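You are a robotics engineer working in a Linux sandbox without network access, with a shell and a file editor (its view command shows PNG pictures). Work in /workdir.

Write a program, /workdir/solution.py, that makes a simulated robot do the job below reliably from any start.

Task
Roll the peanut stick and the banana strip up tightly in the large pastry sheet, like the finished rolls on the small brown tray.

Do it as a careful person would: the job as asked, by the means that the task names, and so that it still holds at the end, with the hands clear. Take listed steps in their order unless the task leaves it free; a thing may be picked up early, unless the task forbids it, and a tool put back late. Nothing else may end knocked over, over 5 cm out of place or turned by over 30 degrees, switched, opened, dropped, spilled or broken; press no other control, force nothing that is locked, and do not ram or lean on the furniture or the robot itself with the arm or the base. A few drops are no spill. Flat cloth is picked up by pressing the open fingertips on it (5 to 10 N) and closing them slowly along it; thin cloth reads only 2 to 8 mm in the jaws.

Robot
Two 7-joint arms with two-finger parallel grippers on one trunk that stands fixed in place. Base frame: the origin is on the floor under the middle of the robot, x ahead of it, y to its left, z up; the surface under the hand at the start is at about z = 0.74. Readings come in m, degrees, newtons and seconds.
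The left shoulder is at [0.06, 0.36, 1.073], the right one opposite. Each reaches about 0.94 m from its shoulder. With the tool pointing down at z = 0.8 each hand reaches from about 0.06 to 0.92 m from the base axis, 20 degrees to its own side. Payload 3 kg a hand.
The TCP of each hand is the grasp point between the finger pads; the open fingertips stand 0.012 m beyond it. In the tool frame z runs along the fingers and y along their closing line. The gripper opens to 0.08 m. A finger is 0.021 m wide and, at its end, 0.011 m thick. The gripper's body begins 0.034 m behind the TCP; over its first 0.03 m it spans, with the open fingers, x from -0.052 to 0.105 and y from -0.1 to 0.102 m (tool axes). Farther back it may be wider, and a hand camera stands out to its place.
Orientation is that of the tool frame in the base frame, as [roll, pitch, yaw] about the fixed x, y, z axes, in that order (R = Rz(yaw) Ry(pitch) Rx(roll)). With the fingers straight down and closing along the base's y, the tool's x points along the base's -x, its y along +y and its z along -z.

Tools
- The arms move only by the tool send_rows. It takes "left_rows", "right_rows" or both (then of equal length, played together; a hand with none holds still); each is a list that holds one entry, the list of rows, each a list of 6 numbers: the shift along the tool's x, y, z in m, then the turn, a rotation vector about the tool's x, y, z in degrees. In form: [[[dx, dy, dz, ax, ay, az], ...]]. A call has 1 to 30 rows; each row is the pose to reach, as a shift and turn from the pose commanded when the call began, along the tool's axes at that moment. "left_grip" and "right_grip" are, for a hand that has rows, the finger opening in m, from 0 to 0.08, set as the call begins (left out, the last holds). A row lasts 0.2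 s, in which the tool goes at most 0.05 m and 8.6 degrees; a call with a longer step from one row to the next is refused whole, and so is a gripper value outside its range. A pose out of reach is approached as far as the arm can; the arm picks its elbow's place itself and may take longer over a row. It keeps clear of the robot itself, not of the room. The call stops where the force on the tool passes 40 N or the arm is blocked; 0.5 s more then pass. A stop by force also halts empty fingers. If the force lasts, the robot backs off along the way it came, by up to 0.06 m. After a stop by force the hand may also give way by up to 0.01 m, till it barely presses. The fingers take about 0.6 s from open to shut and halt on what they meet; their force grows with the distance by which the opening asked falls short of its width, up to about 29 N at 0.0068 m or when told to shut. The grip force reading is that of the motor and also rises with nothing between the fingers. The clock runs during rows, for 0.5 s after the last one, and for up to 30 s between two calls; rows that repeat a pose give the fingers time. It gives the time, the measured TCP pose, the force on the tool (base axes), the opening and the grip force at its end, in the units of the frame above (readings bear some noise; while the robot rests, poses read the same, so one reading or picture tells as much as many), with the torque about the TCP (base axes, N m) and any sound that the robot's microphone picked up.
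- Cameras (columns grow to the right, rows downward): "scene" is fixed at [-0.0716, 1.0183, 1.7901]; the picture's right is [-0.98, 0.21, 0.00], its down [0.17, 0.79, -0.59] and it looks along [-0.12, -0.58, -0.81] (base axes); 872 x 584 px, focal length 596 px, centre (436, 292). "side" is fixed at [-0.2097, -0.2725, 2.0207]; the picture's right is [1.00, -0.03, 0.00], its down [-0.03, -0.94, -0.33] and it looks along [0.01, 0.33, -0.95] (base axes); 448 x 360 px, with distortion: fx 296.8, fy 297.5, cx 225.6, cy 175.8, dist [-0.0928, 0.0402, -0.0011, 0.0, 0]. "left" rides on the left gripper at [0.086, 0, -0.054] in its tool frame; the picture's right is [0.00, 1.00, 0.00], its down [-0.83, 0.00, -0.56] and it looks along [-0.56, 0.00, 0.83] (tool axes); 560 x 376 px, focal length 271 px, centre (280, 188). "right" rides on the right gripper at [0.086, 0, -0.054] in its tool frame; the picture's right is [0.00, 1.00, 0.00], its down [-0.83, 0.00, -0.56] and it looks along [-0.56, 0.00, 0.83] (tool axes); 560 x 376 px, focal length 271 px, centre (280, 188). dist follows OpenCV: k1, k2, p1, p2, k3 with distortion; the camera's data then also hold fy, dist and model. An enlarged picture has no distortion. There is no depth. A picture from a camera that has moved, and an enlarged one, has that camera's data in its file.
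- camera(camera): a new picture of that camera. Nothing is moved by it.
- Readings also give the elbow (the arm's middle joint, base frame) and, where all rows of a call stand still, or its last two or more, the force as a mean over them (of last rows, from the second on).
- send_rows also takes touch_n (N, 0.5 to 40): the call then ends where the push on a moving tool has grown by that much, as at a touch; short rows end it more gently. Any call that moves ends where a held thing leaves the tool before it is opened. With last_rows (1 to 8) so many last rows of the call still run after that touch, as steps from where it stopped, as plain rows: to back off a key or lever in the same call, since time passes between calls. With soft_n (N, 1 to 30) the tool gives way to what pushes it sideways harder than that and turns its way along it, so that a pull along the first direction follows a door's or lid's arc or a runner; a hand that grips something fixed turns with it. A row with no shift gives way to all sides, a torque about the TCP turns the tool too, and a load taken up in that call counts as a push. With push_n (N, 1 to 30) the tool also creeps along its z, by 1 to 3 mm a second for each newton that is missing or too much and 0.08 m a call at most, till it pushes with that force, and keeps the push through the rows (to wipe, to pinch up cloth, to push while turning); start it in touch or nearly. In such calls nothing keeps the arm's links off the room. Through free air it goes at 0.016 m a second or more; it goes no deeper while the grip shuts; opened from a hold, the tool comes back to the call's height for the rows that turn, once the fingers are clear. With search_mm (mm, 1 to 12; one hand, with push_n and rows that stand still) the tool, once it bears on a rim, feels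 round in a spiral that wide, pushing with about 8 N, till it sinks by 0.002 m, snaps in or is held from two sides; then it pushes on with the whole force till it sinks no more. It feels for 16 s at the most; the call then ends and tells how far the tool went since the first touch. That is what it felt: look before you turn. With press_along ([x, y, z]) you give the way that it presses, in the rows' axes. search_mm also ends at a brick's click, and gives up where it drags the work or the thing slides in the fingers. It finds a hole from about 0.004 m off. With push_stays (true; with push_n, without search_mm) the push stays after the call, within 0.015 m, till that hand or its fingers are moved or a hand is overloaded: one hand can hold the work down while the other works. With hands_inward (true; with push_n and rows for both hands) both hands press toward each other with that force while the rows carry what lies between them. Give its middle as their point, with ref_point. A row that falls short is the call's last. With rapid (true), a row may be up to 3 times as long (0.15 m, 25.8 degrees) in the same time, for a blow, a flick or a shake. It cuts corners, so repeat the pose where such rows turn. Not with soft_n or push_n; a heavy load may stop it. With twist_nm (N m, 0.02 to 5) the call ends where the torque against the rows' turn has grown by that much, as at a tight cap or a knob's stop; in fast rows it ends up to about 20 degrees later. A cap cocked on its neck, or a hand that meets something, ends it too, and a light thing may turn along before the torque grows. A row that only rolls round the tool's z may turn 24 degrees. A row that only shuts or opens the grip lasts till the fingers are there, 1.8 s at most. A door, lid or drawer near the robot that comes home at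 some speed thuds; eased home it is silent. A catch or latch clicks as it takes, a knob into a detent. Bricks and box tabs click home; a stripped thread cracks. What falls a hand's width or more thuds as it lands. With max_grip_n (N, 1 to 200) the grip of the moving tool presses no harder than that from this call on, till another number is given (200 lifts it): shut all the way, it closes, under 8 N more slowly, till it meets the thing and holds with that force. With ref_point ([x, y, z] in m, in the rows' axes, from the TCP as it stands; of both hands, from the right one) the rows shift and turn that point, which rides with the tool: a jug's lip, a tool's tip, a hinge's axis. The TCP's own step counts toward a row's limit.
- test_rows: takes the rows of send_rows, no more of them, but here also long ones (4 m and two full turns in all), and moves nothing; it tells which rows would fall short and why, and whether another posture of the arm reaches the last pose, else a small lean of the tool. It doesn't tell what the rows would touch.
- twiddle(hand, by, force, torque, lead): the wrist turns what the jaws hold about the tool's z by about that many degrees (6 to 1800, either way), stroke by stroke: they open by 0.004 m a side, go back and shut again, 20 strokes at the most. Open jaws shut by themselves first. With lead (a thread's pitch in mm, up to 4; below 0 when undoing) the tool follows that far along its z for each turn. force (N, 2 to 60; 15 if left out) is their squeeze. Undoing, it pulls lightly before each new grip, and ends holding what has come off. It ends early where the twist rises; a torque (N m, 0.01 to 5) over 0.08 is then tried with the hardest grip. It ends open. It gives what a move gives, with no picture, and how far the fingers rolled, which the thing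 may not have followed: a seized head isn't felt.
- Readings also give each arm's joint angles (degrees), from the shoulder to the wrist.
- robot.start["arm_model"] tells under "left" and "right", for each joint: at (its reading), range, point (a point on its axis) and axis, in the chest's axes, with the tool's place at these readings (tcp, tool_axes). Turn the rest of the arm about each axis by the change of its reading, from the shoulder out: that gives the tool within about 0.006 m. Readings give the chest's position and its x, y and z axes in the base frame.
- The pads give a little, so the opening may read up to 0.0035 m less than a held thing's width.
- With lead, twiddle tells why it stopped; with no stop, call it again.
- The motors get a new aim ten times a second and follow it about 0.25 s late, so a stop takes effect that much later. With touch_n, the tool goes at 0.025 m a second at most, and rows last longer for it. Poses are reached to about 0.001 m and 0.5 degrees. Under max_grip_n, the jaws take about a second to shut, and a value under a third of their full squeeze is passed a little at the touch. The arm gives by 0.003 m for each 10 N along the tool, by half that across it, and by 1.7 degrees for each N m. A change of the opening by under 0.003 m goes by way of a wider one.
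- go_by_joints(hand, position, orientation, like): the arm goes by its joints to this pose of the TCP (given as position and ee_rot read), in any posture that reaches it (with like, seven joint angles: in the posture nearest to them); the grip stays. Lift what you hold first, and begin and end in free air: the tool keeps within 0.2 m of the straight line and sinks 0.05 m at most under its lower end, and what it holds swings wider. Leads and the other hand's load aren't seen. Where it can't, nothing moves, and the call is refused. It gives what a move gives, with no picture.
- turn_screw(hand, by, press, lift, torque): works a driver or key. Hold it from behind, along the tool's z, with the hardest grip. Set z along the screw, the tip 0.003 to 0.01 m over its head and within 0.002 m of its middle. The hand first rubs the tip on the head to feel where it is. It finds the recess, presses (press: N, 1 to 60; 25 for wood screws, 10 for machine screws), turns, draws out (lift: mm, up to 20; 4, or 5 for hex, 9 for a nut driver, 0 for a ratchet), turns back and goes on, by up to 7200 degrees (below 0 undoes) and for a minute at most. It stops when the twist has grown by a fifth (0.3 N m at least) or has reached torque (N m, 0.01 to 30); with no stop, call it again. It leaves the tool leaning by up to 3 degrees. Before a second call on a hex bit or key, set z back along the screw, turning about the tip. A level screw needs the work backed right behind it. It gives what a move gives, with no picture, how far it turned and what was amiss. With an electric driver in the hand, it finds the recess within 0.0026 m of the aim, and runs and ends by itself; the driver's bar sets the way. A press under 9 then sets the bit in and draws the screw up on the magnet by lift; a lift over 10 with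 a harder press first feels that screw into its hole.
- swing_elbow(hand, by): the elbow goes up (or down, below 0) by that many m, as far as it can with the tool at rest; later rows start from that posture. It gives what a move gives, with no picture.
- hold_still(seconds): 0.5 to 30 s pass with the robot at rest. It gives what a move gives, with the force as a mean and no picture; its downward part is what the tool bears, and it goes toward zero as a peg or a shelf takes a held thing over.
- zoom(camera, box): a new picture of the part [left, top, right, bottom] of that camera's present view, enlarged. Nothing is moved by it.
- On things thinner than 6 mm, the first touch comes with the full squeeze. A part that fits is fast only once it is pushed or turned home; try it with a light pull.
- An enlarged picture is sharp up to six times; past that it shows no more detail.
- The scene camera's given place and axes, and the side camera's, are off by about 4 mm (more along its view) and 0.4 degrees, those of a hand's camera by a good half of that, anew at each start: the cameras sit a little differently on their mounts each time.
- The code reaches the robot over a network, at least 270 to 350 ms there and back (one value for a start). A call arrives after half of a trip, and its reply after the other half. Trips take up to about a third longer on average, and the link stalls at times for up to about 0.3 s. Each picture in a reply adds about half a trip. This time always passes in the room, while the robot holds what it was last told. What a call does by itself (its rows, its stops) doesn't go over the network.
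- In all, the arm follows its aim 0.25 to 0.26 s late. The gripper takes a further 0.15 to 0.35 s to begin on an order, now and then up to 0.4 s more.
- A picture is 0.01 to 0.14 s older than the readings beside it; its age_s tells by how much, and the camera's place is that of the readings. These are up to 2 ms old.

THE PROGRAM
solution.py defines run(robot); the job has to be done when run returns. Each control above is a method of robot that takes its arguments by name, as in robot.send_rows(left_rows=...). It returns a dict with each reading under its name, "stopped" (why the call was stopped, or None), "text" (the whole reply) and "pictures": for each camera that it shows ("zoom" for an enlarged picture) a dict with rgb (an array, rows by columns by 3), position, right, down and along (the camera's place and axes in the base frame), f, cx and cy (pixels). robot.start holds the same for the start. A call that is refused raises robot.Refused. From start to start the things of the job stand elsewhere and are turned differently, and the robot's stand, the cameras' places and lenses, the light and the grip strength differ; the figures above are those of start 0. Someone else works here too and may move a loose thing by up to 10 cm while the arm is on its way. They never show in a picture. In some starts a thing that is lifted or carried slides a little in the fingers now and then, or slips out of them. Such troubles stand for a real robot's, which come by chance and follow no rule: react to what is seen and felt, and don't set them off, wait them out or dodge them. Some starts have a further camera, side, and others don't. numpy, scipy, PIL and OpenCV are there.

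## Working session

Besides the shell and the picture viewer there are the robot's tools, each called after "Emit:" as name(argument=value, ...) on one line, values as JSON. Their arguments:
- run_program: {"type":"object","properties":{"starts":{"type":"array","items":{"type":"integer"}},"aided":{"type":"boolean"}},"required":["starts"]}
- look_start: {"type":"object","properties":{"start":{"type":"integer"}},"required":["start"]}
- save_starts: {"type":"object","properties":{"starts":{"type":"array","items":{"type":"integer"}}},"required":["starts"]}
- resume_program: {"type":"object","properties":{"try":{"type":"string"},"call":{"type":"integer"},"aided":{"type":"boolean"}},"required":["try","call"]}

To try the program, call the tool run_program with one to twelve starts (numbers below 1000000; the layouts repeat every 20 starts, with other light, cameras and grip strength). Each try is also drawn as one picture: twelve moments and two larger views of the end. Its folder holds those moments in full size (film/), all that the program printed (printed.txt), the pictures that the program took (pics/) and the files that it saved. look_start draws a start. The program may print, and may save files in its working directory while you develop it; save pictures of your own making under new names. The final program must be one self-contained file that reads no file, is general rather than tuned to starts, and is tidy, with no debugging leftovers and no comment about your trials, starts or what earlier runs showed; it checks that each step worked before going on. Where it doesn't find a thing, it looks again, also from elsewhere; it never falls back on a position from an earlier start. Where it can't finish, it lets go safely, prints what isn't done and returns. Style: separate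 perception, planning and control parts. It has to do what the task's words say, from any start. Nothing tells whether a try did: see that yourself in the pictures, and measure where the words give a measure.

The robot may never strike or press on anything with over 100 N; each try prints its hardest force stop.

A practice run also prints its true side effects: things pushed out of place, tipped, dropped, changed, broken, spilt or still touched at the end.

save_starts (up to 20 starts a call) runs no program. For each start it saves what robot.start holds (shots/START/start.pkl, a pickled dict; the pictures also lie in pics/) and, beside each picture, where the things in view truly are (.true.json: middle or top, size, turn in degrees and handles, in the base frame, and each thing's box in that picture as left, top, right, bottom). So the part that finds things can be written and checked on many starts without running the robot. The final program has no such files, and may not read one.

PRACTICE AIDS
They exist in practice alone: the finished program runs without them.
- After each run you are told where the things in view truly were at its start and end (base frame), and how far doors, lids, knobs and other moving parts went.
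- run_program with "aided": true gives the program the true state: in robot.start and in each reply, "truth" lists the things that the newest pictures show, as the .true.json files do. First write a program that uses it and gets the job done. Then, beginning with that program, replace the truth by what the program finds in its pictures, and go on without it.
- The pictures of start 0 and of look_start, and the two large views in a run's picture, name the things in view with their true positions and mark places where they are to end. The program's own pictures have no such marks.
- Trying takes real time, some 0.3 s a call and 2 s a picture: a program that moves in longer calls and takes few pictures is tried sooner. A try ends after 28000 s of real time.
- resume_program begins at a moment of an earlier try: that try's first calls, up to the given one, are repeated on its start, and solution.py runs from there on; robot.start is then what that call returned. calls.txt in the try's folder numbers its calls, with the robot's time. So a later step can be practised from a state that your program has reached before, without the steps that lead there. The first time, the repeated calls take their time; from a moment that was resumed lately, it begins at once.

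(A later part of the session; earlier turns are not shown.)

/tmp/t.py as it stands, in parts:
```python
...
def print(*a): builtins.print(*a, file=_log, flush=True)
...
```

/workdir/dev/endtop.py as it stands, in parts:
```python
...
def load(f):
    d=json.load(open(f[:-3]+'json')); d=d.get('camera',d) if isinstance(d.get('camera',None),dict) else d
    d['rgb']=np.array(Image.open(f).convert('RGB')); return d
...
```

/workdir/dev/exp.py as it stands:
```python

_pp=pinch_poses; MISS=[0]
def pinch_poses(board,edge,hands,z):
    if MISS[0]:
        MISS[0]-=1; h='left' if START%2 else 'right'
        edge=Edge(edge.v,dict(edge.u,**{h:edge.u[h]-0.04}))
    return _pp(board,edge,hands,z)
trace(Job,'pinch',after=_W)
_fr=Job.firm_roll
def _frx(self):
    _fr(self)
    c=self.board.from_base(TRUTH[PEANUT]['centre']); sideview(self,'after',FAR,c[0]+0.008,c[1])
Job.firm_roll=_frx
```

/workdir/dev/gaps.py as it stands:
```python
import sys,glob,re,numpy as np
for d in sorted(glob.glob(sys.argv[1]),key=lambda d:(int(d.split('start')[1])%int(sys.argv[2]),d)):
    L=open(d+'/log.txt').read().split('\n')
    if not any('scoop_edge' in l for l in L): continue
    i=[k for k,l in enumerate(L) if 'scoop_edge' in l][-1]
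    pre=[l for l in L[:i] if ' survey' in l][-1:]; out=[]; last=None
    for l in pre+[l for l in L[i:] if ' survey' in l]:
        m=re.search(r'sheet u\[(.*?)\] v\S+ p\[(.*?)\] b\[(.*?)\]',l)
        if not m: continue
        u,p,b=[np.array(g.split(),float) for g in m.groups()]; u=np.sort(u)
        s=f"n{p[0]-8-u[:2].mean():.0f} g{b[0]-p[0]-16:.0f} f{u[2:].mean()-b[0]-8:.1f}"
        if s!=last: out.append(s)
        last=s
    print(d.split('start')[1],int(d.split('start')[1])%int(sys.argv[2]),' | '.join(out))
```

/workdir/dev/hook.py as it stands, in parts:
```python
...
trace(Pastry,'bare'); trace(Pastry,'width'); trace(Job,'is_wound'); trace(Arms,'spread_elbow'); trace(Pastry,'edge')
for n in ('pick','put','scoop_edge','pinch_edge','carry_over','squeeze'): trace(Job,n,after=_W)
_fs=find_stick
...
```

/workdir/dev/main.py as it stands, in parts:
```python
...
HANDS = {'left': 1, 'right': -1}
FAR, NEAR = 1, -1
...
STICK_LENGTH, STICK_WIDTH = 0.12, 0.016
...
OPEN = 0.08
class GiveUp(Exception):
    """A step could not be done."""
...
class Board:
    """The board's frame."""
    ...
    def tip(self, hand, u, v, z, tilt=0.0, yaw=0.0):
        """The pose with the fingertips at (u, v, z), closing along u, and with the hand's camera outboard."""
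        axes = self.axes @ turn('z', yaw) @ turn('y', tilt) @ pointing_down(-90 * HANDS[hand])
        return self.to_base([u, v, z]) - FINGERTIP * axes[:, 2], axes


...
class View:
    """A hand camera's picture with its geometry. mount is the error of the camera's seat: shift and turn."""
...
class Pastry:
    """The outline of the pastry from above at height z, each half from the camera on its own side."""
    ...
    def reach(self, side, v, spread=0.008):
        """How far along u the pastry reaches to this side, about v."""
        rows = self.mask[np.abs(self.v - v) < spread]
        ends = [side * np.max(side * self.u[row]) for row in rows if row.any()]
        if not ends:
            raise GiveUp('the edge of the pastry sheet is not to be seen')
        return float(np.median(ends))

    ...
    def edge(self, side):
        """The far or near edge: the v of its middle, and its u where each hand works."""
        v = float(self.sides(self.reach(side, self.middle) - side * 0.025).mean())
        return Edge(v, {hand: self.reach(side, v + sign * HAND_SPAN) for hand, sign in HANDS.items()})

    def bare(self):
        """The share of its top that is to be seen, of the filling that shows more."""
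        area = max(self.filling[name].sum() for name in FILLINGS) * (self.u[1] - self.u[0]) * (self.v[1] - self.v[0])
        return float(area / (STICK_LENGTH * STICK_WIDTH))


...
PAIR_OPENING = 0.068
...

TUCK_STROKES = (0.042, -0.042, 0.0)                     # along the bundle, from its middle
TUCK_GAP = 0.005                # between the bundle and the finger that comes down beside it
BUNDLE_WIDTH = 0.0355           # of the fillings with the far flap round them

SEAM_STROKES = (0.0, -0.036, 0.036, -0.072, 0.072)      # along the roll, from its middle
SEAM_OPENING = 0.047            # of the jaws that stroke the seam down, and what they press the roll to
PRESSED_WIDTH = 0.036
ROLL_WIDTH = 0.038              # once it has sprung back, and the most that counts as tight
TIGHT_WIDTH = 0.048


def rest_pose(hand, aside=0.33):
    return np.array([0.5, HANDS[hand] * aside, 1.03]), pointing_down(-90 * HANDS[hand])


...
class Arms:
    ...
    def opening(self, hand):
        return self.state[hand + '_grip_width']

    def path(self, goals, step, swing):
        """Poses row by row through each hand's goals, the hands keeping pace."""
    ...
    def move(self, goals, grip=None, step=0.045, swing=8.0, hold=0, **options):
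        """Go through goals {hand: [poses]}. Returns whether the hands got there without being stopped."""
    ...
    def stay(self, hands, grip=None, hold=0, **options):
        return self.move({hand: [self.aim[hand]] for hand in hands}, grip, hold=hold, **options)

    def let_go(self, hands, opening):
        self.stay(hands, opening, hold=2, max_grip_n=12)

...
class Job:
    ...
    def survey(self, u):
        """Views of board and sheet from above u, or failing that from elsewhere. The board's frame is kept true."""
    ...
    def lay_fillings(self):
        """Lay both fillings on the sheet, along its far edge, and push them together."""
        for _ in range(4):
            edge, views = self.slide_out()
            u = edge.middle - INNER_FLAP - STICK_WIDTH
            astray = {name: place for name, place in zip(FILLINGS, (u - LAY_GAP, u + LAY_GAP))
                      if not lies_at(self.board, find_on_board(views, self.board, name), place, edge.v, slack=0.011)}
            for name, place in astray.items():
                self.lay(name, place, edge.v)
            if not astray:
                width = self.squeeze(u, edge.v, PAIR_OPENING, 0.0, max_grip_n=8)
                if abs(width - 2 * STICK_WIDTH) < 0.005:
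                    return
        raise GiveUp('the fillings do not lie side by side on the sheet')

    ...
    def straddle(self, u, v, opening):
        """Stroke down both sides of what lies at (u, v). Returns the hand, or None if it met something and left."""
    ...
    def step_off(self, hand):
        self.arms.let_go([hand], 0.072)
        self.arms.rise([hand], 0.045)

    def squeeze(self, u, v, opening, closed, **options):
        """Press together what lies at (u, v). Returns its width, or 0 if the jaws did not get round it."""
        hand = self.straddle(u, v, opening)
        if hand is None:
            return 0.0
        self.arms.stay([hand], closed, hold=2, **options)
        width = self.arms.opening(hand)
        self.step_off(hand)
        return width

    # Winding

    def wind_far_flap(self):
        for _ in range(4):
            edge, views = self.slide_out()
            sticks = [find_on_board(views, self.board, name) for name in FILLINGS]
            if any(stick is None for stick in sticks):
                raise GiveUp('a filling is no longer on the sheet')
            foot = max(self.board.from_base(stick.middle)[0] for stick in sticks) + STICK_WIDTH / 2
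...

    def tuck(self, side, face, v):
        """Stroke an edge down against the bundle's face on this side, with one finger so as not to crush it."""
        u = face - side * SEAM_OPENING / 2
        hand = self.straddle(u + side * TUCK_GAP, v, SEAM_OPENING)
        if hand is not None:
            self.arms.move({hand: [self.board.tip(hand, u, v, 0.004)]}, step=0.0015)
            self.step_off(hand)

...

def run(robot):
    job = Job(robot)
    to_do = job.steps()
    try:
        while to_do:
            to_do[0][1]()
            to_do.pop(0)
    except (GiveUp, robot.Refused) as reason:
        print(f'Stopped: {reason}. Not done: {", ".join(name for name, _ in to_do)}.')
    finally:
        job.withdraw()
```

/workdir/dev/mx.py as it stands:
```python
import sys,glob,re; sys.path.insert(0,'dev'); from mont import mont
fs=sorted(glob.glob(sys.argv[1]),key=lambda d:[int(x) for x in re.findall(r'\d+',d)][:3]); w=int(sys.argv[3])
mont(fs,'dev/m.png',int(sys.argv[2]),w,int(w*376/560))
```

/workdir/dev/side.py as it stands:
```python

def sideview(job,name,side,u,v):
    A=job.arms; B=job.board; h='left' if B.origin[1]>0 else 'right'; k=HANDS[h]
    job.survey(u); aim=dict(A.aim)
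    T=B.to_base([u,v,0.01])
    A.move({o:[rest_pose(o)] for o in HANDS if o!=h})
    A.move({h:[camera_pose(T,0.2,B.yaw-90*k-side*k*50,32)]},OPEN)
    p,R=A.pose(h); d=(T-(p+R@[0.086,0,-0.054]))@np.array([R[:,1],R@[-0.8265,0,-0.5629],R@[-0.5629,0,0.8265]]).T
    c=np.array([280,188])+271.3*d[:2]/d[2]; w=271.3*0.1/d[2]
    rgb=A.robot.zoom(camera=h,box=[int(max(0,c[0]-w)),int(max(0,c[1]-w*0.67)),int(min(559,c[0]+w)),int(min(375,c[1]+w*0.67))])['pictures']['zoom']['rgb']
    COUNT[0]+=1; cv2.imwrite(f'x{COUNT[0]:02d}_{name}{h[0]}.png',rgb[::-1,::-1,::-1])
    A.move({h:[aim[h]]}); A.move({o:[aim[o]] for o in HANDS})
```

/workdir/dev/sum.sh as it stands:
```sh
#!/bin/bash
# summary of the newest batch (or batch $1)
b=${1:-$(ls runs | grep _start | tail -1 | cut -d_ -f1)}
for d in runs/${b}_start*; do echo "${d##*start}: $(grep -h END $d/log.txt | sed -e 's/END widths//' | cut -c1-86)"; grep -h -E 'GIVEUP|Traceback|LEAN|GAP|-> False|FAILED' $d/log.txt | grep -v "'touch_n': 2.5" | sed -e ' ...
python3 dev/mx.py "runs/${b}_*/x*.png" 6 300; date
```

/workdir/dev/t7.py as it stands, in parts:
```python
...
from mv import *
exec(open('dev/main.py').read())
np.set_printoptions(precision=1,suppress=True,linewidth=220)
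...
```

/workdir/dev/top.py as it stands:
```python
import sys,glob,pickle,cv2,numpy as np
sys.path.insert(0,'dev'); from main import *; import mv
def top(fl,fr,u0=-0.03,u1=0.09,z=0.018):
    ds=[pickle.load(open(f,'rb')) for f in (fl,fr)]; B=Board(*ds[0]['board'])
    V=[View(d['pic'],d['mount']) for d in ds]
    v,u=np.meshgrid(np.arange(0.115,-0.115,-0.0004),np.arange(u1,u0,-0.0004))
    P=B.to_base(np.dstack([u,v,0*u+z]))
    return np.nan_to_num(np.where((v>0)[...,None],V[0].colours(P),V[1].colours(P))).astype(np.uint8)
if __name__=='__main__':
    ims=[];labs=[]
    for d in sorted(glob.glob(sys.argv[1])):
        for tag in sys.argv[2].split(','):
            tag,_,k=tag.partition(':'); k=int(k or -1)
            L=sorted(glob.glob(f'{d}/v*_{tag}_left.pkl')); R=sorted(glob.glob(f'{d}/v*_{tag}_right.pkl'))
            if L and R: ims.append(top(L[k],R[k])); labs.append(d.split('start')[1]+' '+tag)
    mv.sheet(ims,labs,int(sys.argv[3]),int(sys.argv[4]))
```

View /workdir/dev/m.png

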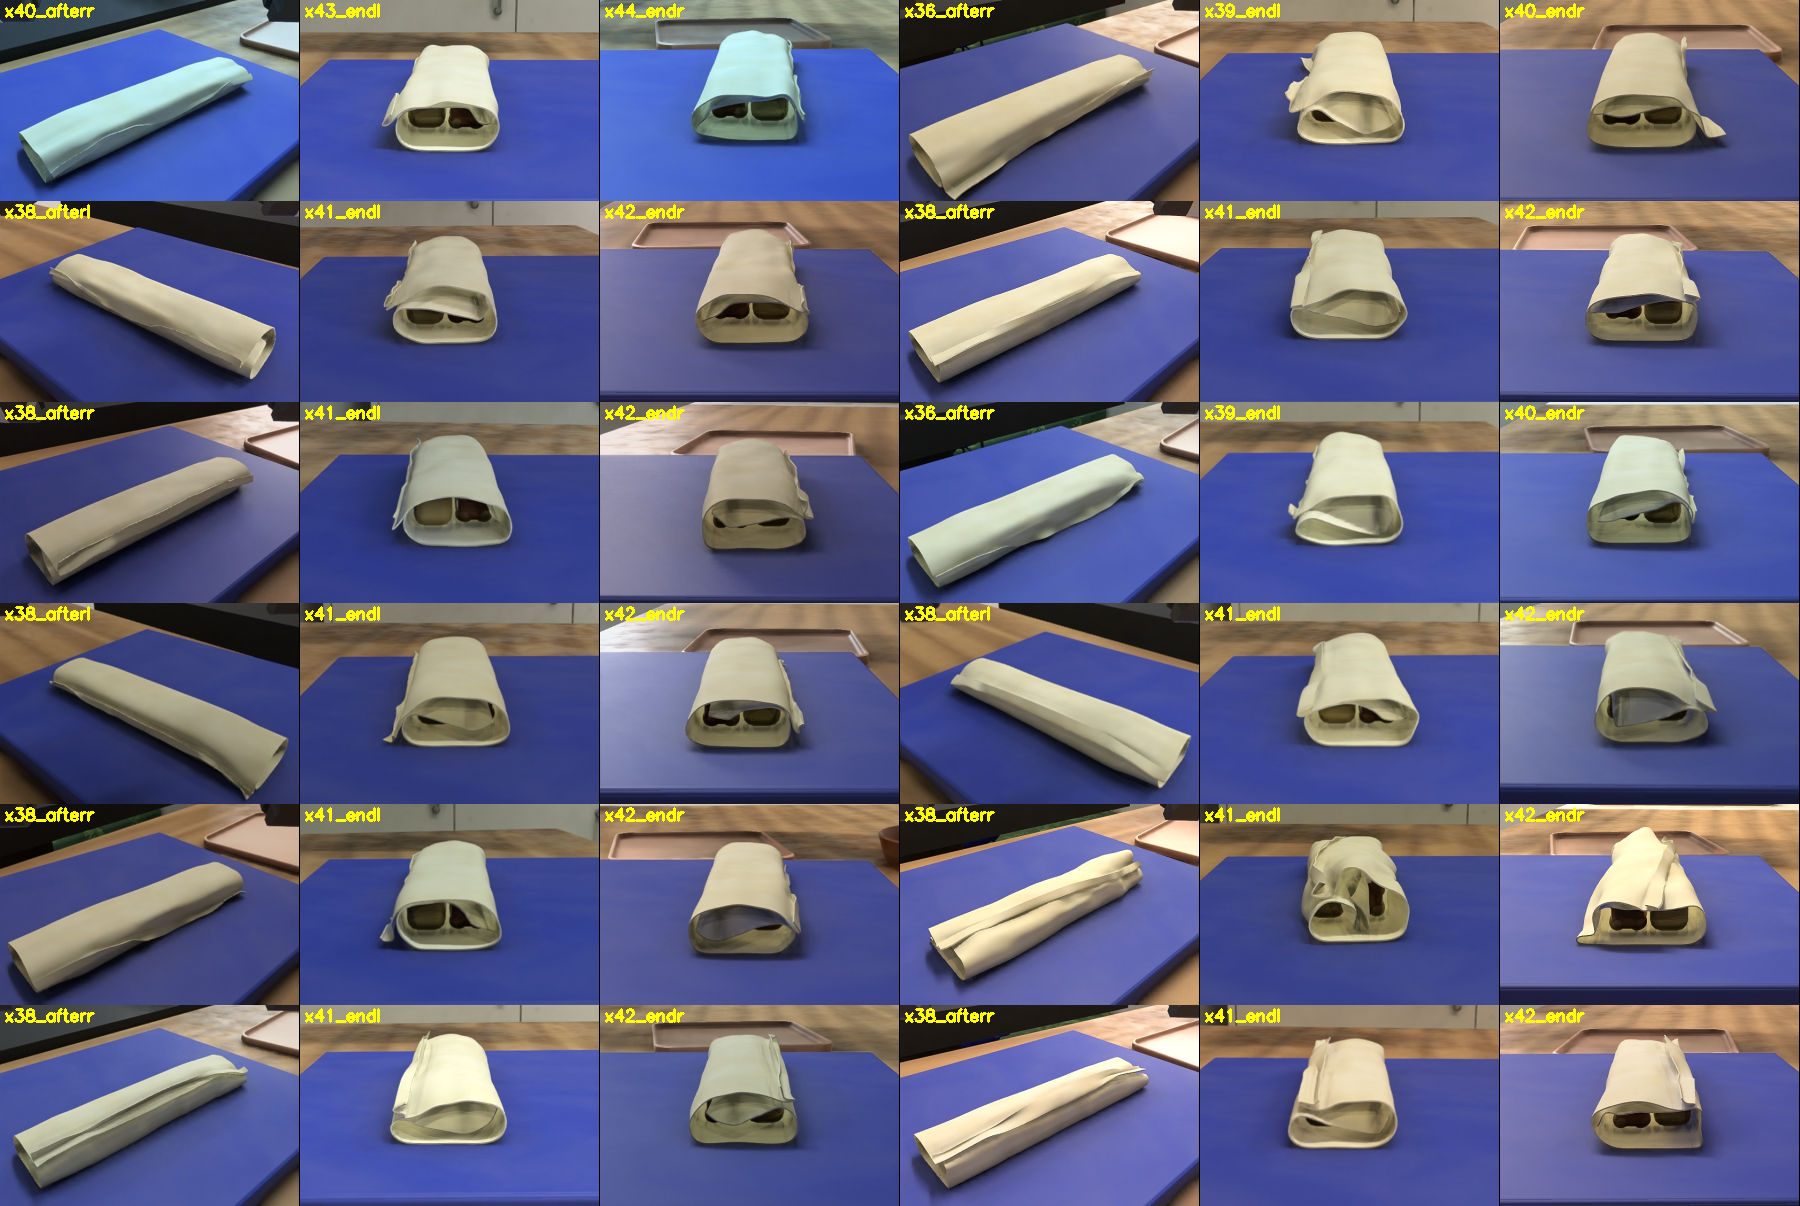

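```bash
cd /workdir; grep -E "firmroll" runs/058_start887/calls.log | sed -e 's/E\[[^]]*\] q\[[^]]*\]//g' -e 's/firmroll send_rows//' | cut -c1-170 | head -24; grep -E "survey|squeeze" runs/058_start887/log.txt | tail -9 | cut -c1-140; python3 dev/top.py 'runs/058_start887' windnearflap:0,firmroll:0,end 3 550; echo; for d in runs/05[35678]_start*; do grep -E "firmroll.*_grip': 0.036" $d/calls.log | awk -v s=${d##*/} '{for(i=1;i<=NF;i++) if($i=="w") printf "%s/%s ", $(i+1)*1000, $(i+3)} END{print s}'; done | sort -t/ -k2 -n | tail -50 | column -c 200
```

```text
[246.8]  {'max_grip_n': 200, 'left_rows': 1, 'left_grip': 0.08} | l [ 31.  104.5 109.9] F[-1.0, 0.2, 0.1] w 0.0802 g 0.1  | r [  28.8 -104.7  109.3] F[0.1, -0.3, 0.5] w 0
[250.3]  {'max_grip_n': 200, 'left_rows': 7, 'left_grip': 0.047} | l [ 13.5 367.  265.7] F[-0.1, -0.5, 0.0] w 0.047 g 0.0  | r [ 34.1 -15.   49.5] F[0.3, -0.2, 0.4] w 0.0
[251.5]  {'right_rows': 2} | r [ 31.8 -13.4  32.9] F[-0.2, -0.9, 0.2] w 0.0469 g 0.0  
[253.9]  {'touch_n': 6, 'right_rows': 8} | r [ 30.4 -13.9   3.7] F[0.4, 0.7, -0.3] w 0.0469 g 0.0  
[255.5]  {'max_grip_n': 200, 'right_rows': 3, 'right_grip': 0.036} | r [ 30.5 -14.    3.6] F[-1.0, 0.4, 0.6] w 0.0363 g 0.1  
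[257.3]  {'max_grip_n': 12, 'right_rows': 3, 'right_grip': 0.072} | r [ 30.5 -14.    3.6] F[0.8, 0.5, -0.4] w 0.0723 g 0.1  
[258.9]  {'right_rows': 4} | r [ 30.6 -13.7  49.5] F[0.9, -0.3, -0.3] w 0.0723 g 0.1  
[260.4]  {'max_grip_n': 200, 'left_rows': 1, 'left_grip': 0.047} | l [ 13.7 366.4 261.8] F[0.6, -0.4, 0.1] w 0.047 g 0.1  | r [ 32.9 -49.8  48.5] F[0.5, 0.7, -0.1] w 0.04
[261.7]  {'right_rows': 2} | r [ 32.8 -49.7  32.4] F[-0.6, 0.4, 0.1] w 0.0472 g 0.1  
[264.1]  {'touch_n': 6, 'right_rows': 8} | r [ 33.3 -50.5   4.3] F[0.2, 0.2, -0.9] w 0.0472 g 0.0  
[265.9]  {'max_grip_n': 200, 'right_rows': 3, 'right_grip': 0.036} | r [ 33.2 -50.5   4.2] F[0.1, -0.5, 0.7] w 0.0363 g 0.6  
[267.7]  {'max_grip_n': 12, 'right_rows': 3, 'right_grip': 0.072} | r [ 33.3 -50.5   4.3] F[-0.4, 0.0, 0.1] w 0.0722 g 0.1  
[269.3]  {'right_rows': 4} | r [ 32.6 -50.7  48.5] F[-0.1, -0.1, 0.9] w 0.0722 g 0.1  
[271.0]  {'max_grip_n': 200, 'left_rows': 2, 'left_grip': 0.047} | l [ 14.  368.5 261.3] F[-0.3, 0.4, -0.3] w 0.047 g 0.0  | r [34.1 21.7 51.3] F[0.2, 0.5, -0.7] w 0.0471
[272.2]  {'right_rows': 2} | r [31.  22.4 31.7] F[0.3, -0.6, 0.9] w 0.0471 g 0.2  
[274.5]  {'touch_n': 6, 'right_rows': 7} | r [31.8 21.8  2.6] F[0.4, -0.2, 0.8] w 0.0471 g 0.1  
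[276.5]  {'max_grip_n': 200, 'right_rows': 3, 'right_grip': 0.036} | r [31.5 22.1  2.6] F[-0.7, 0.3, 0.0] w 0.0359 g 0.1  
[278.6]  {'max_grip_n': 12, 'right_rows': 3, 'right_grip': 0.072} | r [31.6 22.1  2.7] F[-0.1, 1.0, -0.1] w 0.0721 g 0.0  
[280.1]  {'right_rows': 4} | r [31.3 22.6 48.3] F[0.4, 0.5, -0.4] w 0.0721 g 0.1  
[281.6]  {'max_grip_n': 200, 'left_rows': 3, 'left_grip': 0.047} | l [ 14.2 366.8 262.2] F[0.8, 1.1, -0.9] w 0.047 g 0.0  | r [ 35.  -87.2  48.7] F[1.1, -0.3, -0.6] w 0.0
[282.8]  {'right_rows': 2} | r [ 33.5 -85.2  32.9] F[-0.7, 0.5, -0.6] w 0.0469 g 0.1  
[285.2]  {'touch_n': 6, 'right_rows': 8} | r [ 33.6 -86.    4.5] F[0.3, 0.3, 0.3] w 0.0469 g 0.1  
[286.8]  {'right_rows': 4} | r [ 28.8 -86.    3.9] F[-0.1, 0.1, 0.3] w 0.0469 g 0.1  
[288.6]  {'max_grip_n': 12, 'right_rows': 3, 'right_grip': 0.072} | r [ 28.7 -86.    3.9] F[0.3, -0.3, 0.4] w 0.0721 g 0.2  
[220] survey -20.0 -> . Board([509.1 -37.6] 3.59) sheet u[ 60.  58. -49. -46.] v-14 p[ 33. -16.   9.] b[ 49. -14.   9.]
[244] survey 40.5 -> . Board([509.4 -37.4] 3.54) sheet u[56. 56. 13. 14.] v-15 p[ 24. -16.   9.] b[ 40. -14.   9.]
[247] survey 30.0 -> . Board([509.3 -37.7] 3.56) sheet u[56. 56. 13. 14.] v-15 p[ 24. -16.   9.] b[ 40. -14.   9.]
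[259] squeeze 32.0 -13.9 47.0 36.0 -> 36.3 w 0.047 0.0723 gap 0.504
[269] squeeze 33.0 -49.9 47.0 36.0 -> 36.3 w 0.047 0.0722 gap 0.532
[280] squeeze 32.0 22.1 47.0 36.0 -> 35.9 w 0.047 0.0721 gap 0.475
[303] survey 30.0 -> . Board([509.4 -37.7] 3.55) sheet u[52. 44. 10.  5.] v-15 p[ 23. -24.   9.] b[ 39. -23.   9.]
[305] survey 31.2 -> . Board([509.4 -37.2] 3.50) sheet u[52. 44.  9.  5.] v-16 p[ 23. -24.   9.] b[ 39. -23.   9.]
[320] survey 30.0 -> . Board([509.1 -37.4] 3.50) sheet u[52. 44. 10.  5.] v-16 p[ 23. -24.   9.] b[ 40. -23.   9.]
bash: column: command not found
```

View /workdir/dev/m.png

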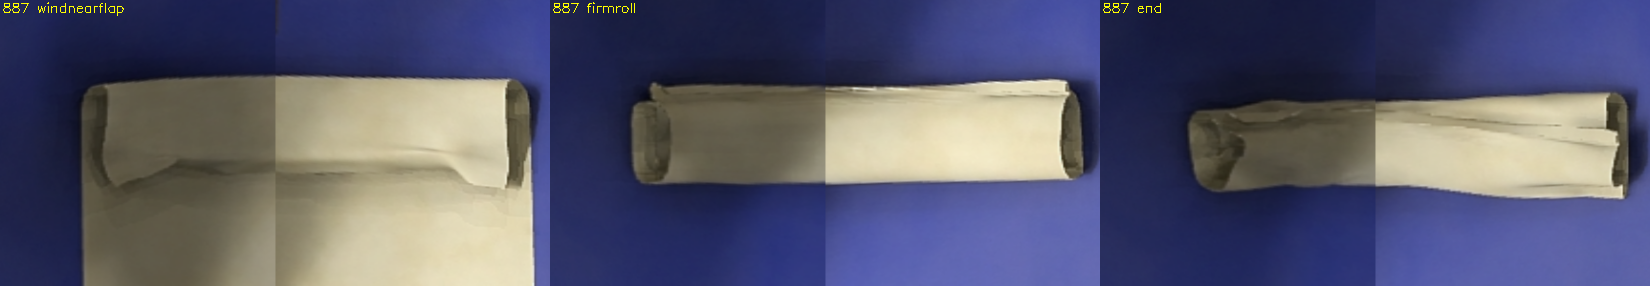

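```bash
cd /workdir; cp dev/main.py dev/old/main9.py; python3 - <<'EOF'
s=open('dev/main.py').read()
def rep(a,b):
    global s
    assert s.count(a)==1,(s.count(a),a); s=s.replace(a,b)
old=s[s.index('TUCK_STROKES ='):s.index('def rest_pose')]
rep(old,'''TUCK_STROKES = (0.042, -0.042, 0.0)                     # along the bundle, from its middle
SEAM_STROKES = (0.0, -0.036, 0.036, -0.072, 0.072)
TUCK_GAP = 0.005                # between the bundle and the fingers that come down beside it
BUNDLE_WIDTH = 0.0355           # of the fillings with one flap round them
ROLL_WIDTH = 0.037              # with both, and the most that counts as tight
TIGHT_WIDTH = 0.048


''')
old=s[s.index('    def tuck(self'):s.index('def run(robot)')]
rep(old,'''    # Tucking

    def tuck(self, side, u, v, width, gap):
        """Stroke an edge down this side of the bundle at (u, v). One finger lays it on, for a squeeze rumples it."""
        hand = self.straddle(u, v, width + 2 * gap)
        if hand is not None:
            self.arms.move({hand: [self.board.tip(hand, u - side * gap, v, 0.004)]}, step=0.0015)
            self.step_off(hand)

    def tuck_far_flap(self):
        """Turn the edge of the wound flap down, lest the other flap push it back."""
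        bundle = Pastry(self.survey(0.03), self.board, z=0.015)
        for v in np.add(TUCK_STROKES, bundle.middle):
            self.tuck(NEAR, bundle.reach(FAR, v, spread=0.012) - BUNDLE_WIDTH / 2, v, BUNDLE_WIDTH, TUCK_GAP)

    def firm_roll(self):
        """Stroke the seam down all along the roll, and again from further out where the roll is still too wide."""
        roll, loose = Pastry(self.survey(0.03), self.board, z=0.012), SEAM_STROKES
        for gap in TUCK_GAP * np.arange(1, 4):
            for v in np.add(loose, roll.middle):
                self.tuck(FAR, roll.reach(NEAR, v, spread=0.012) + ROLL_WIDTH / 2, v, ROLL_WIDTH, gap)
            roll = Pastry(self.survey(0.03), self.board, z=0.012)
            if roll.bare() > 0.1:
                raise GiveUp('a filling shows from under the sheet')
            loose = [along for along in SEAM_STROKES if roll.width(roll.middle + along) > TIGHT_WIDTH]
            if not loose:
                return
        raise GiveUp('the roll is not tight all along')


''')
rep('''            if not astray:
                width = self.squeeze(u, edge.v, PAIR_OPENING, 0.0, max_grip_n=8)
                if abs(width - 2 * STICK_WIDTH) < 0.005:
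                    return
''','''            if not astray and self.push_together(u, edge.v):
                return
''')
old=s[s.index('    def squeeze(self'):s.index('    # Winding')]
rep(old,'''    def push_together(self, u, v):
        """Shut the jaws gently on both fillings. Returns whether they are then as wide as the pair side by side."""
        hand = self.straddle(u, v, PAIR_OPENING)
        if hand is None:
            return False
        self.arms.stay([hand], 0.0, hold=2, max_grip_n=8)
        width = self.arms.opening(hand)
        self.step_off(hand)
        return abs(width - 2 * STICK_WIDTH) < 0.005

''')
rep('''        self.arms.let_go([hand], 0.072)
''','''        self.arms.let_go([hand], OPEN)
''')
open('dev/main.py','w').write(s)
h=open('dev/hook.py').read().replace("'carry_over','squeeze'","'carry_over','push_together'"); open('dev/hook.py','w').write(h)
EOF
awk 'length>120' dev/main.py; grep -n "SEAM_OPENING\|PRESSED\|squeeze" dev/main.py; cat dev/main.py dev/hook.py dev/side.py dev/exp.py > solution.py; python3 -c "import solution"
```

```text
917:        """Stroke an edge down this side of the bundle at (u, v). One finger lays it on, for a squeeze rumples it."""
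```

Emit:
run_program(starts=[887,888,891,892,893,894,895,896,897,898], aided=true)

```text
start 887: the program ran to its end; ended at 325 s after 185 calls; force stops 0; side effects: none; picture: runs/059_start887/film.png
truly, at the start (base frame, m): large pastry sheet middle [0.479, -0.05, 0.756]; peanut stick middle [0.622, 0.189, 0.748], turned -94.0 degrees; banana strip middle [0.483, 0.232, 0.752], turned 100.0 degrees; filling dish middle [0.51, 0.225, 0.745], turned -79.0 degrees; blue pastry board middle [0.509, -0.037, 0.748], turned -87.0 degrees; finished pastry roll middle [0.747, 0.015, 0.754], turned -80.0 degrees; small brown tray middle [0.777, 0.018, 0.751], turned -83.0 degrees; finished pastry roll middle [0.804, 0.022, 0.754], turned -87.0 degrees
truly, at the end (base frame, m): large pastry sheet middle [0.542, -0.049, 0.768]; peanut stick middle [0.533, -0.051, 0.765], turned -87.0 degrees; banana strip middle [0.549, -0.048, 0.765], turned 93.0 degrees; filling dish middle [0.51, 0.225, 0.745], turned -79.0 degrees; blue pastry board middle [0.509, -0.037, 0.748], turned -87.0 degrees; finished pastry roll middle [0.747, 0.015, 0.754], turned -80.0 degrees; small brown tray middle [0.777, 0.018, 0.751], turned -83.0 degrees; finished pastry roll middle [0.804, 0.022, 0.754], turned -87.0 degrees

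start 888: the program ran to its end; ended at 336 s after 185 calls; force stops 0; side effects: none; picture: runs/059_start888/film.png
truly, at the start (base frame, m): large pastry sheet middle [0.479, -0.05, 0.756]; peanut stick middle [0.513, 0.202, 0.752], turned -89.0 degrees; banana strip middle [0.421, 0.197, 0.748], turned -103.0 degrees; filling dish middle [0.536, 0.212, 0.745], turned -89.0 degrees; blue pastry board middle [0.49, -0.032, 0.748], turned -90.0 degrees; finished pastry roll middle [0.757, 0.069, 0.754], turned -54.0 degrees; finished pastry roll middle [0.805, 0.101, 0.754], turned -61.0 degrees; small brown tray middle [0.782, 0.086, 0.751], turned -57.0 degrees
truly, at the end (base frame, m): large pastry sheet middle [0.528, -0.048, 0.766]; peanut stick middle [0.515, -0.049, 0.765], turned -91.0 degrees; banana strip middle [0.531, -0.05, 0.765], turned -91.0 degrees; filling dish middle [0.536, 0.212, 0.745], turned -89.0 degrees; blue pastry board middle [0.49, -0.032, 0.748], turned -90.0 degrees; finished pastry roll middle [0.757, 0.069, 0.754], turned -54.0 degrees; small brown tray middle [0.782, 0.086, 0.751], turned -57.0 degrees; finished pastry roll middle [0.805, 0.101, 0.754], turned -61.0 degrees

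start 891: the program ran to its end; ended at 334 s after 183 calls; force stops 0; side effects: none; picture: runs/059_start891/film.png
truly, at the start (base frame, m): large pastry sheet middle [0.329, 0.0, 0.756]; peanut stick middle [0.268, 0.223, 0.748], turned -97.0 degrees; banana strip middle [0.525, 0.34, 0.748], turned -92.0 degrees; finished pastry roll middle [0.657, 0.003, 0.754], turned -106.0 degrees; finished pastry roll middle [0.6, 0.015, 0.754], turned -99.0 degrees; small brown tray middle [0.63, 0.009, 0.751], turned -102.0 degrees; filling dish middle [0.385, 0.26, 0.745], turned -90.0 degrees; blue pastry board middle [0.363, 0.007, 0.748], turned -90.0 degrees
truly, at the end (base frame, m): large pastry sheet middle [0.385, -0.001, 0.767]; peanut stick middle [0.376, 0.003, 0.765], turned -90.0 degrees; banana strip middle [0.392, -0.002, 0.765], turned -90.0 degrees; filling dish middle [0.385, 0.26, 0.745], turned -90.0 degrees; blue pastry board middle [0.363, 0.007, 0.748], turned -90.0 degrees; finished pastry roll middle [0.6, 0.015, 0.754], turned -99.0 degrees; small brown tray middle [0.63, 0.009, 0.751], turned -102.0 degrees; finished pastry roll middle [0.657, 0.003, 0.754], turned -106.0 degrees

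start 892: the program ran to its end; ended at 345 s after 186 calls; force stops 0; side effects: none; picture: runs/059_start892/film.png
truly, at the start (base frame, m): large pastry sheet middle [0.329, 0.0, 0.756]; peanut stick middle [0.328, 0.275, 0.752], turned -88.0 degrees; banana strip middle [0.413, 0.26, 0.752], turned -90.0 degrees; finished pastry roll middle [0.598, 0.059, 0.754], turned -86.0 degrees; finished pastry roll middle [0.656, 0.06, 0.754], turned -93.0 degrees; small brown tray middle [0.628, 0.06, 0.751], turned -89.0 degrees; filling dish middle [0.385, 0.26, 0.745], turned -90.0 degrees; blue pastry board middle [0.345, 0.007, 0.748], turned -92.0 degrees
truly, at the end (base frame, m): large pastry sheet middle [0.373, 0.0, 0.767]; peanut stick middle [0.364, 0.002, 0.765], turned -91.0 degrees; banana strip middle [0.38, 0.0, 0.765], turned -91.0 degrees; filling dish middle [0.387, 0.261, 0.745], turned -89.0 degrees; blue pastry board middle [0.345, 0.007, 0.748], turned -92.0 degrees; finished pastry roll middle [0.598, 0.059, 0.754], turned -86.0 degrees; small brown tray middle [0.628, 0.06, 0.751], turned -89.0 degrees; finished pastry roll middle [0.656, 0.06, 0.754], turned -93.0 degrees; peanut roll pack middle [0.553, -0.35, 0.514], turned -88.0 degrees; peanut brittle pack middle [0.635, -0.35, 0.514], turned -91.0 degrees

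start 893: the program ran to its end; ended at 324 s after 184 calls; force stops 0; side effects: none; picture: runs/059_start893/film.png
truly, at the start (base frame, m): large pastry sheet middle [0.379, 0.05, 0.756]; peanut stick middle [0.552, 0.379, 0.748], turned 101.0 degrees; banana strip middle [0.465, 0.29, 0.752], turned -105.0 degrees; filling dish middle [0.435, 0.31, 0.745], turned -90.0 degrees; blue pastry board middle [0.39, 0.053, 0.748], turned -84.0 degrees; finished pastry roll middle [0.658, 0.096, 0.754], turned -115.0 degrees; small brown tray middle [0.685, 0.081, 0.751], turned -118.0 degrees; finished pastry roll middle [0.709, 0.068, 0.754], turned -122.0 degrees
truly, at the end (base frame, m): large pastry sheet middle [0.421, 0.047, 0.767]; peanut stick middle [0.411, 0.045, 0.765], turned 97.0 degrees; banana strip middle [0.427, 0.048, 0.765], turned -83.0 degrees; filling dish middle [0.435, 0.31, 0.745], turned -90.0 degrees; blue pastry board middle [0.39, 0.053, 0.748], turned -84.0 degrees; finished pastry roll middle [0.658, 0.096, 0.754], turned -115.0 degrees; small brown tray middle [0.685, 0.081, 0.751], turned -118.0 degrees; finished pastry roll middle [0.709, 0.068, 0.754], turned -122.0 degrees

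start 894: the program ran to its end; ended at 341 s after 185 calls; force stops 0; side effects: none; picture: runs/059_start894/film.png
truly, at the start (base frame, m): large pastry sheet middle [0.479, -0.05, 0.756]; peanut stick middle [0.505, 0.243, 0.752], turned -73.0 degrees; banana strip middle [0.558, 0.259, 0.752], turned -73.0 degrees; blue pastry board middle [0.5, -0.045, 0.748], turned -93.0 degrees; filling dish middle [0.532, 0.251, 0.745], turned -73.0 degrees; finished pastry roll middle [0.769, 0.032, 0.754], turned -80.0 degrees; small brown tray middle [0.8, 0.036, 0.751], turned -83.0 degrees; finished pastry roll middle [0.827, 0.04, 0.754], turned -87.0 degrees
truly, at the end (base frame, m): large pastry sheet middle [0.532, -0.049, 0.768]; peanut stick middle [0.522, -0.047, 0.765], turned -94.0 degrees; banana strip middle [0.538, -0.049, 0.765], turned -94.0 degrees; filling dish middle [0.532, 0.251, 0.745], turned -73.0 degrees; blue pastry board middle [0.5, -0.045, 0.748], turned -93.0 degrees; finished pastry roll middle [0.769, 0.032, 0.754], turned -80.0 degrees; small brown tray middle [0.8, 0.036, 0.751], turned -83.0 degrees; finished pastry roll middle [0.827, 0.04, 0.754], turned -87.0 degrees

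start 895: the program ran to its end; ended at 320 s after 178 calls; force stops 0; side effects: none; picture: runs/059_start895/film.png
truly, at the start (base frame, m): large pastry sheet middle [0.479, -0.05, 0.756]; peanut stick middle [0.417, 0.29, 0.748], turned 62.0 degrees; banana strip middle [0.563, 0.21, 0.752], turned -90.0 degrees; blue pastry board middle [0.483, -0.054, 0.748], turned -88.0 degrees; filling dish middle [0.535, 0.21, 0.745], turned -90.0 degrees; finished pastry roll middle [0.767, 0.005, 0.754], turned -75.0 degrees
truly, at the end (base frame, m): large pastry sheet middle [0.513, -0.052, 0.767]; peanut stick middle [0.503, -0.054, 0.765], turned 92.0 degrees; banana strip middle [0.519, -0.052, 0.765], turned -88.0 degrees; filling dish middle [0.535, 0.21, 0.745], turned -90.0 degrees; blue pastry board middle [0.483, -0.054, 0.748], turned -88.0 degrees; finished pastry roll middle [0.767, 0.005, 0.754], turned -75.0 degrees; small brown tray middle [0.797, 0.011, 0.751], turned -78.0 degrees; finished pastry roll middle [0.824, 0.017, 0.754], turned -82.0 degrees

start 896: the program ran to its end; ended at 328 s after 185 calls; force stops 0; side effects: none; picture: runs/059_start896/film.png
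truly, at the start (base frame, m): large pastry sheet middle [0.479, -0.1, 0.756]; peanut stick middle [0.558, 0.154, 0.752], turned 61.0 degrees; banana strip middle [0.671, 0.187, 0.748], turned 102.0 degrees; filling dish middle [0.535, 0.16, 0.745], turned -90.0 degrees; blue pastry board middle [0.496, -0.098, 0.748], turned -98.0 degrees; finished pastry roll middle [0.756, -0.02, 0.754], turned -95.0 degrees; small brown tray middle [0.786, -0.024, 0.751], turned -98.0 degrees; finished pastry roll middle [0.813, -0.028, 0.754], turned -102.0 degrees
truly, at the end (base frame, m): large pastry sheet middle [0.533, -0.101, 0.767]; peanut stick middle [0.523, -0.099, 0.765], turned 81.0 degrees; banana strip middle [0.538, -0.106, 0.765], turned 81.0 degrees; filling dish middle [0.535, 0.16, 0.745], turned -90.0 degrees; blue pastry board middle [0.496, -0.098, 0.748], turned -98.0 degrees; finished pastry roll middle [0.756, -0.02, 0.754], turned -95.0 degrees; small brown tray middle [0.786, -0.024, 0.751], turned -98.0 degrees; finished pastry roll middle [0.813, -0.028, 0.754], turned -102.0 degrees

start 897: the program ran to its end; ended at 340 s after 185 calls; force stops 0; side effects: none; picture: runs/059_start897/film.png
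truly, at the start (base frame, m): large pastry sheet middle [0.429, -0.1, 0.756]; peanut stick middle [0.45, 0.174, 0.752], turned -104.0 degrees; banana strip middle [0.528, 0.141, 0.752], turned -104.0 degrees; filling dish middle [0.477, 0.167, 0.745], turned -104.0 degrees; blue pastry board middle [0.447, -0.105, 0.748], turned -89.0 degrees; finished pastry roll middle [0.705, 0.003, 0.754], turned -85.0 degrees
truly, at the end (base frame, m): large pastry sheet middle [0.48, -0.102, 0.767]; peanut stick middle [0.471, -0.101, 0.765], turned -88.0 degrees; banana strip middle [0.487, -0.1, 0.765], turned -88.0 degrees; filling dish middle [0.477, 0.167, 0.745], turned -104.0 degrees; blue pastry board middle [0.448, -0.105, 0.748], turned -89.0 degrees; finished pastry roll middle [0.705, 0.003, 0.754], turned -85.0 degrees; small brown tray middle [0.735, 0.004, 0.751], turned -88.0 degrees; finished pastry roll middle [0.763, 0.005, 0.754], turned -92.0 degrees; peanut roll pack middle [0.653, -0.45, 0.514], turned -88.0 degrees; peanut brittle pack middle [0.735, -0.45, 0.514], turned -91.0 degrees; snack tray middle [0.735, -0.45, 0.506], turned -90.0 degrees

start 898: the program ran to its end; ended at 339 s after 185 calls; force stops 0; side effects: none; picture: runs/059_start898/film.png
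truly, at the start (base frame, m): large pastry sheet middle [0.479, -0.1, 0.756]; peanut stick middle [0.517, 0.149, 0.752], turned 88.0 degrees; banana strip middle [0.563, 0.16, 0.752], turned -90.0 degrees; blue pastry board middle [0.511, -0.104, 0.748], turned -80.0 degrees; filling dish middle [0.535, 0.16, 0.745], turned -90.0 degrees; finished pastry roll middle [0.764, -0.055, 0.754], turned -90.0 degrees; small brown tray middle [0.794, -0.056, 0.751], turned -93.0 degrees; finished pastry roll middle [0.822, -0.057, 0.754], turned -97.0 degrees
truly, at the end (base frame, m): large pastry sheet middle [0.542, -0.097, 0.767]; peanut stick middle [0.532, -0.1, 0.765], turned 100.0 degrees; banana strip middle [0.548, -0.097, 0.765], turned -80.0 degrees; filling dish middle [0.535, 0.16, 0.745], turned -90.0 degrees; blue pastry board middle [0.511, -0.104, 0.748], turned -80.0 degrees; finished pastry roll middle [0.764, -0.055, 0.754], turned -90.0 degrees; small brown tray middle [0.794, -0.056, 0.751], turned -93.0 degrees; finished pastry roll middle [0.822, -0.057, 0.754], turned -97.0 degrees
```

```bash
cd /workdir; bash dev/sum.sh; python3 dev/gaps.py 'runs/059_*' 1
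```

```text
887: [320]  [38.5 39.3 39.8 40.5 41.  41.5 41.8 41.5 41.  39.5 40. ] bare 0.008392862478892
888: [330]  [39.5 39.3 42.  43.5 43.  42.5 42.  41.3 41.5 41.3 40.5] bare 0.004399903615315
891: [329]  [41.5 39.3 38.  39.  41.5 41.5 42.  41.3 39.8 41.  41.5] bare 0.002962828179200
892: [338]  [40.  40.  39.8 40.  40.5 41.  41.  40.5 41.  41.  40.5] bare 0.008217985928058
   wide grasp [91.0] laype 0.0181
893: [320]  [39.8 39.5 42.3 43.5 43.  43.  42.  43.  41.5 39.5 39.5] bare 0.000831634240845
894: [336]  [40.  40.  40.5 40.5 41.  40.5 41.5 40.5 41.8 41.5 40. ] bare 0.000106929250371
895: [316]  [40.  39.5 37.8 40.5 40.8 40.5 41.  42.5 41.  39.5 39. ] bare 0.001310402030746
896: [322]  [41.  41.  41.  41.5 42.  41.5 41.3 41.8 40.8 41.  41. ] bare 0.000416052713990
897: [336]  [41.5 41.  40.3 41.8 44.  43.5 44.  42.5 41.5 42.8 44.5] bare 0.000142672471702
[110]    MOVE FAILED stopped in row 8 (left hand): the force on the tool changed by as much as was asked [('left', array([0.8, 1.2, 2.8]))] {'step': 0.003, 'touch_n': 4}
898: [334]  [40.5 40.  40.5 41.3 41.3 39.  40.5 40.  39.8 40.5 40.3] bare 0.008988463878631
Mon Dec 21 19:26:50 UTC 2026
887 0 n72 g0 f65.0 | n70 g1 f2.0 | n72 g0 f3.0 | n2 g0 f5.5 | n2 g0 f3.0
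888 0 n76 g0 f61.0 | n74 g1 f1.0 | n76 g0 f2.0 | n2 g0 f8.5 | n2 g0 f5.5
891 0 n70 g0 f68.0 | n66 g0 f3.0 | n4 g0 f6.5 | n4 g0 f7.5
892 0 n72 g0 f66.5 | n67 g2 f4.5 | n68 g1 f4.5 | n3 g2 f7.0 | n4 g2 f6.5 | n3 g1 f3.0 | n4 g0 f3.5
893 0 n73 g0 f64.5 | n70 g2 f2.5 | n72 g-1 f2.5 | n2 g0 f10.5 | n2 g0 f4.5
894 0 n72 g0 f65.5 | n68 g1 f3.0 | n68 g2 f2.0 | n72 g0 f2.0 | n3 g0 f7.5 | n2 g1 f6.5 | n2 g1 f4.0 | n2 g0 f5.0 | n2 g1 f4.0
895 0 n72 g0 f66.0 | n68 g2 f4.0 | n72 g0 f2.5 | n2 g0 f10.5 | n1 g0 f8.0
896 0 n76 g0 f63.0 | n72 g1 f2.0 | n74 g-1 f3.0 | n3 g1 f9.5 | n3 g0 f6.0
897 0 n74 g0 f63.0 | n72 g1 f1.5 | n72 g0 f2.0 | n4 g0 f8.5 | n4 g0 f9.0 | n4 g0 f8.0 | n4 g0 f7.5 | n4 g0 f8.0
898 0 n72 g1 f64.5 | n69 g2 f2.0 | n72 g0 f1.5 | n3 g0 f10.0 | n2 g0 f6.5
```

View /workdir/dev/m.png

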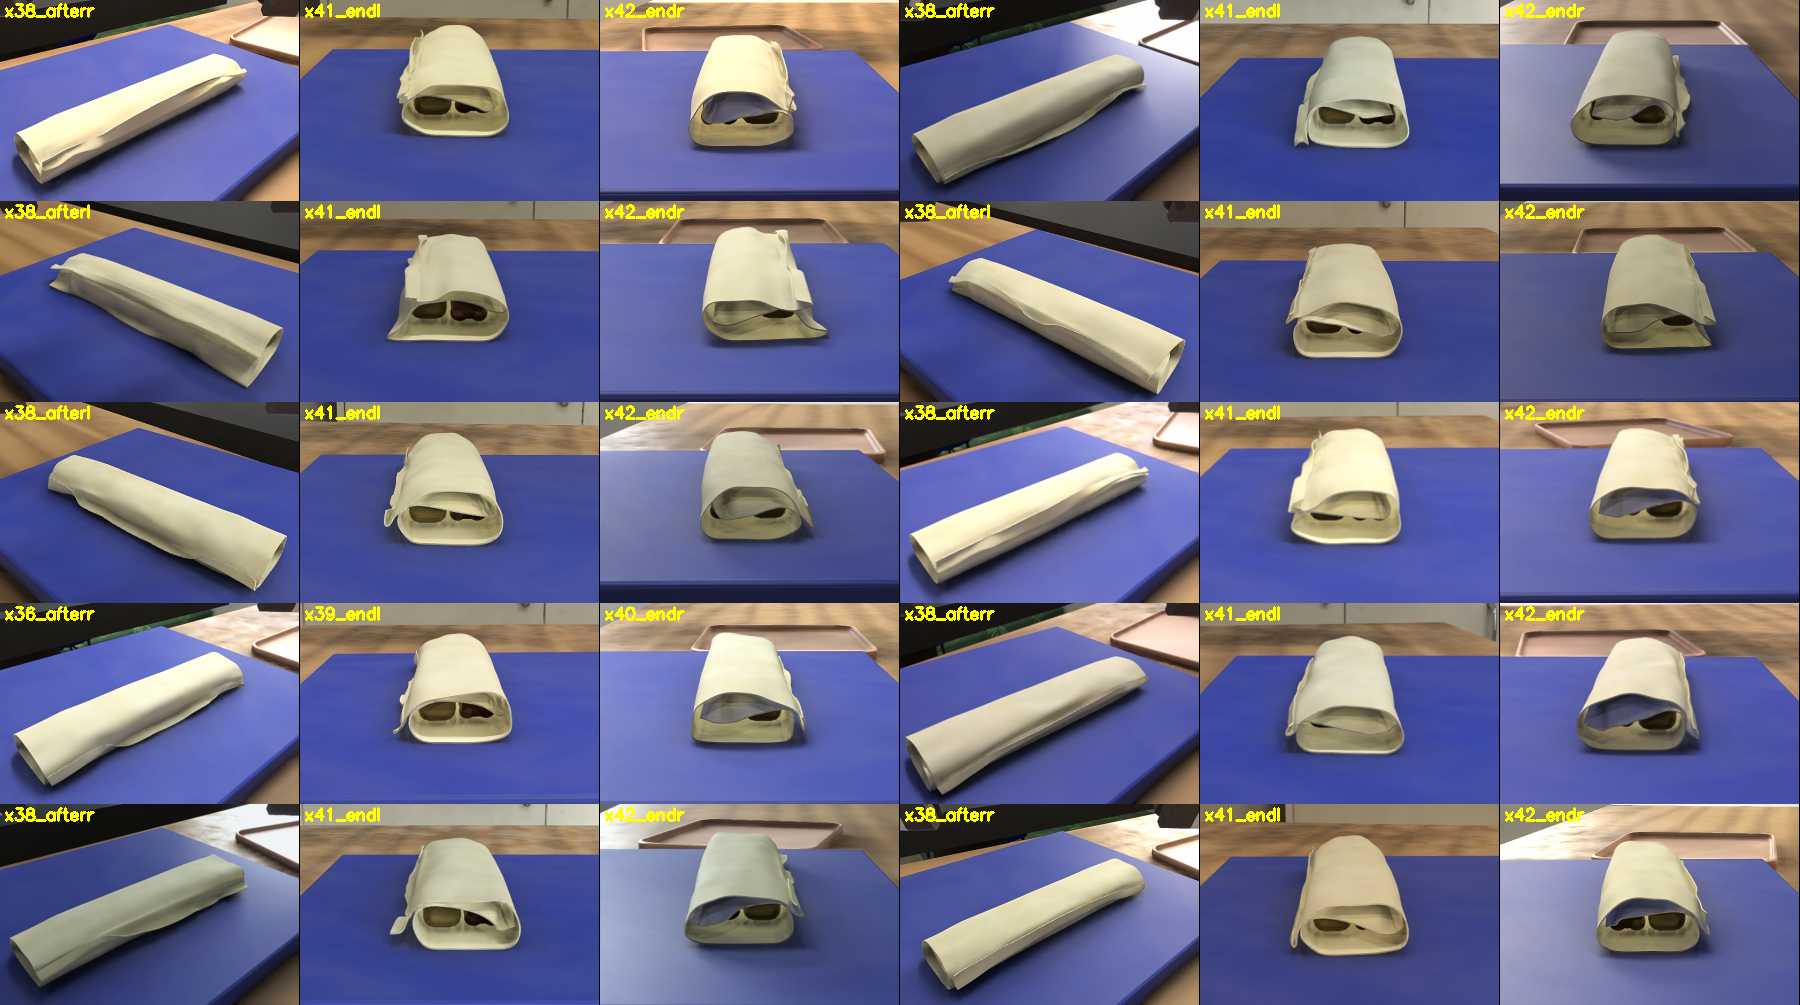

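```bash
cd /workdir; for d in $(grep -l "limit at 40" runs/0[4-5]*/calls.log); do echo $d; grep -B2 -A1 "limit at 40" $d | sed -e 's/E\[[^]]*\] q\[[^]]*\]//g' -e "s/ send_rows//; s/'//g; s/the force on.*//" | cut -c1-200; done | head -40; python3 - <<'EOF'
import sys,glob,pickle; sys.path.insert(0,'dev'); from main import *
out=[]
for d in sorted(glob.glob('runs/05[5-9]_*')):
    fs=[sorted(glob.glob(f'{d}/v*_windnearflap_{h}.pkl'))[:1] for h in HANDS]
    if not fs[0]: continue
    D=[pickle.load(open(f[0],'rb')) for f in fs]; V={h:View(dict(x['pic'],rgb=x['raw']*x['gains']),x['mount']) for h,x in zip(HANDS,D)}
    out.append(round(Pastry(V,Board(*D[0]['board']),0.01).bare(),3))
print(sorted(out)[-8:],len(out))
EOF
```

```text
[0.004, 0.004, 0.005, 0.006, 0.007, 0.008, 0.008, 0.01] 46
```

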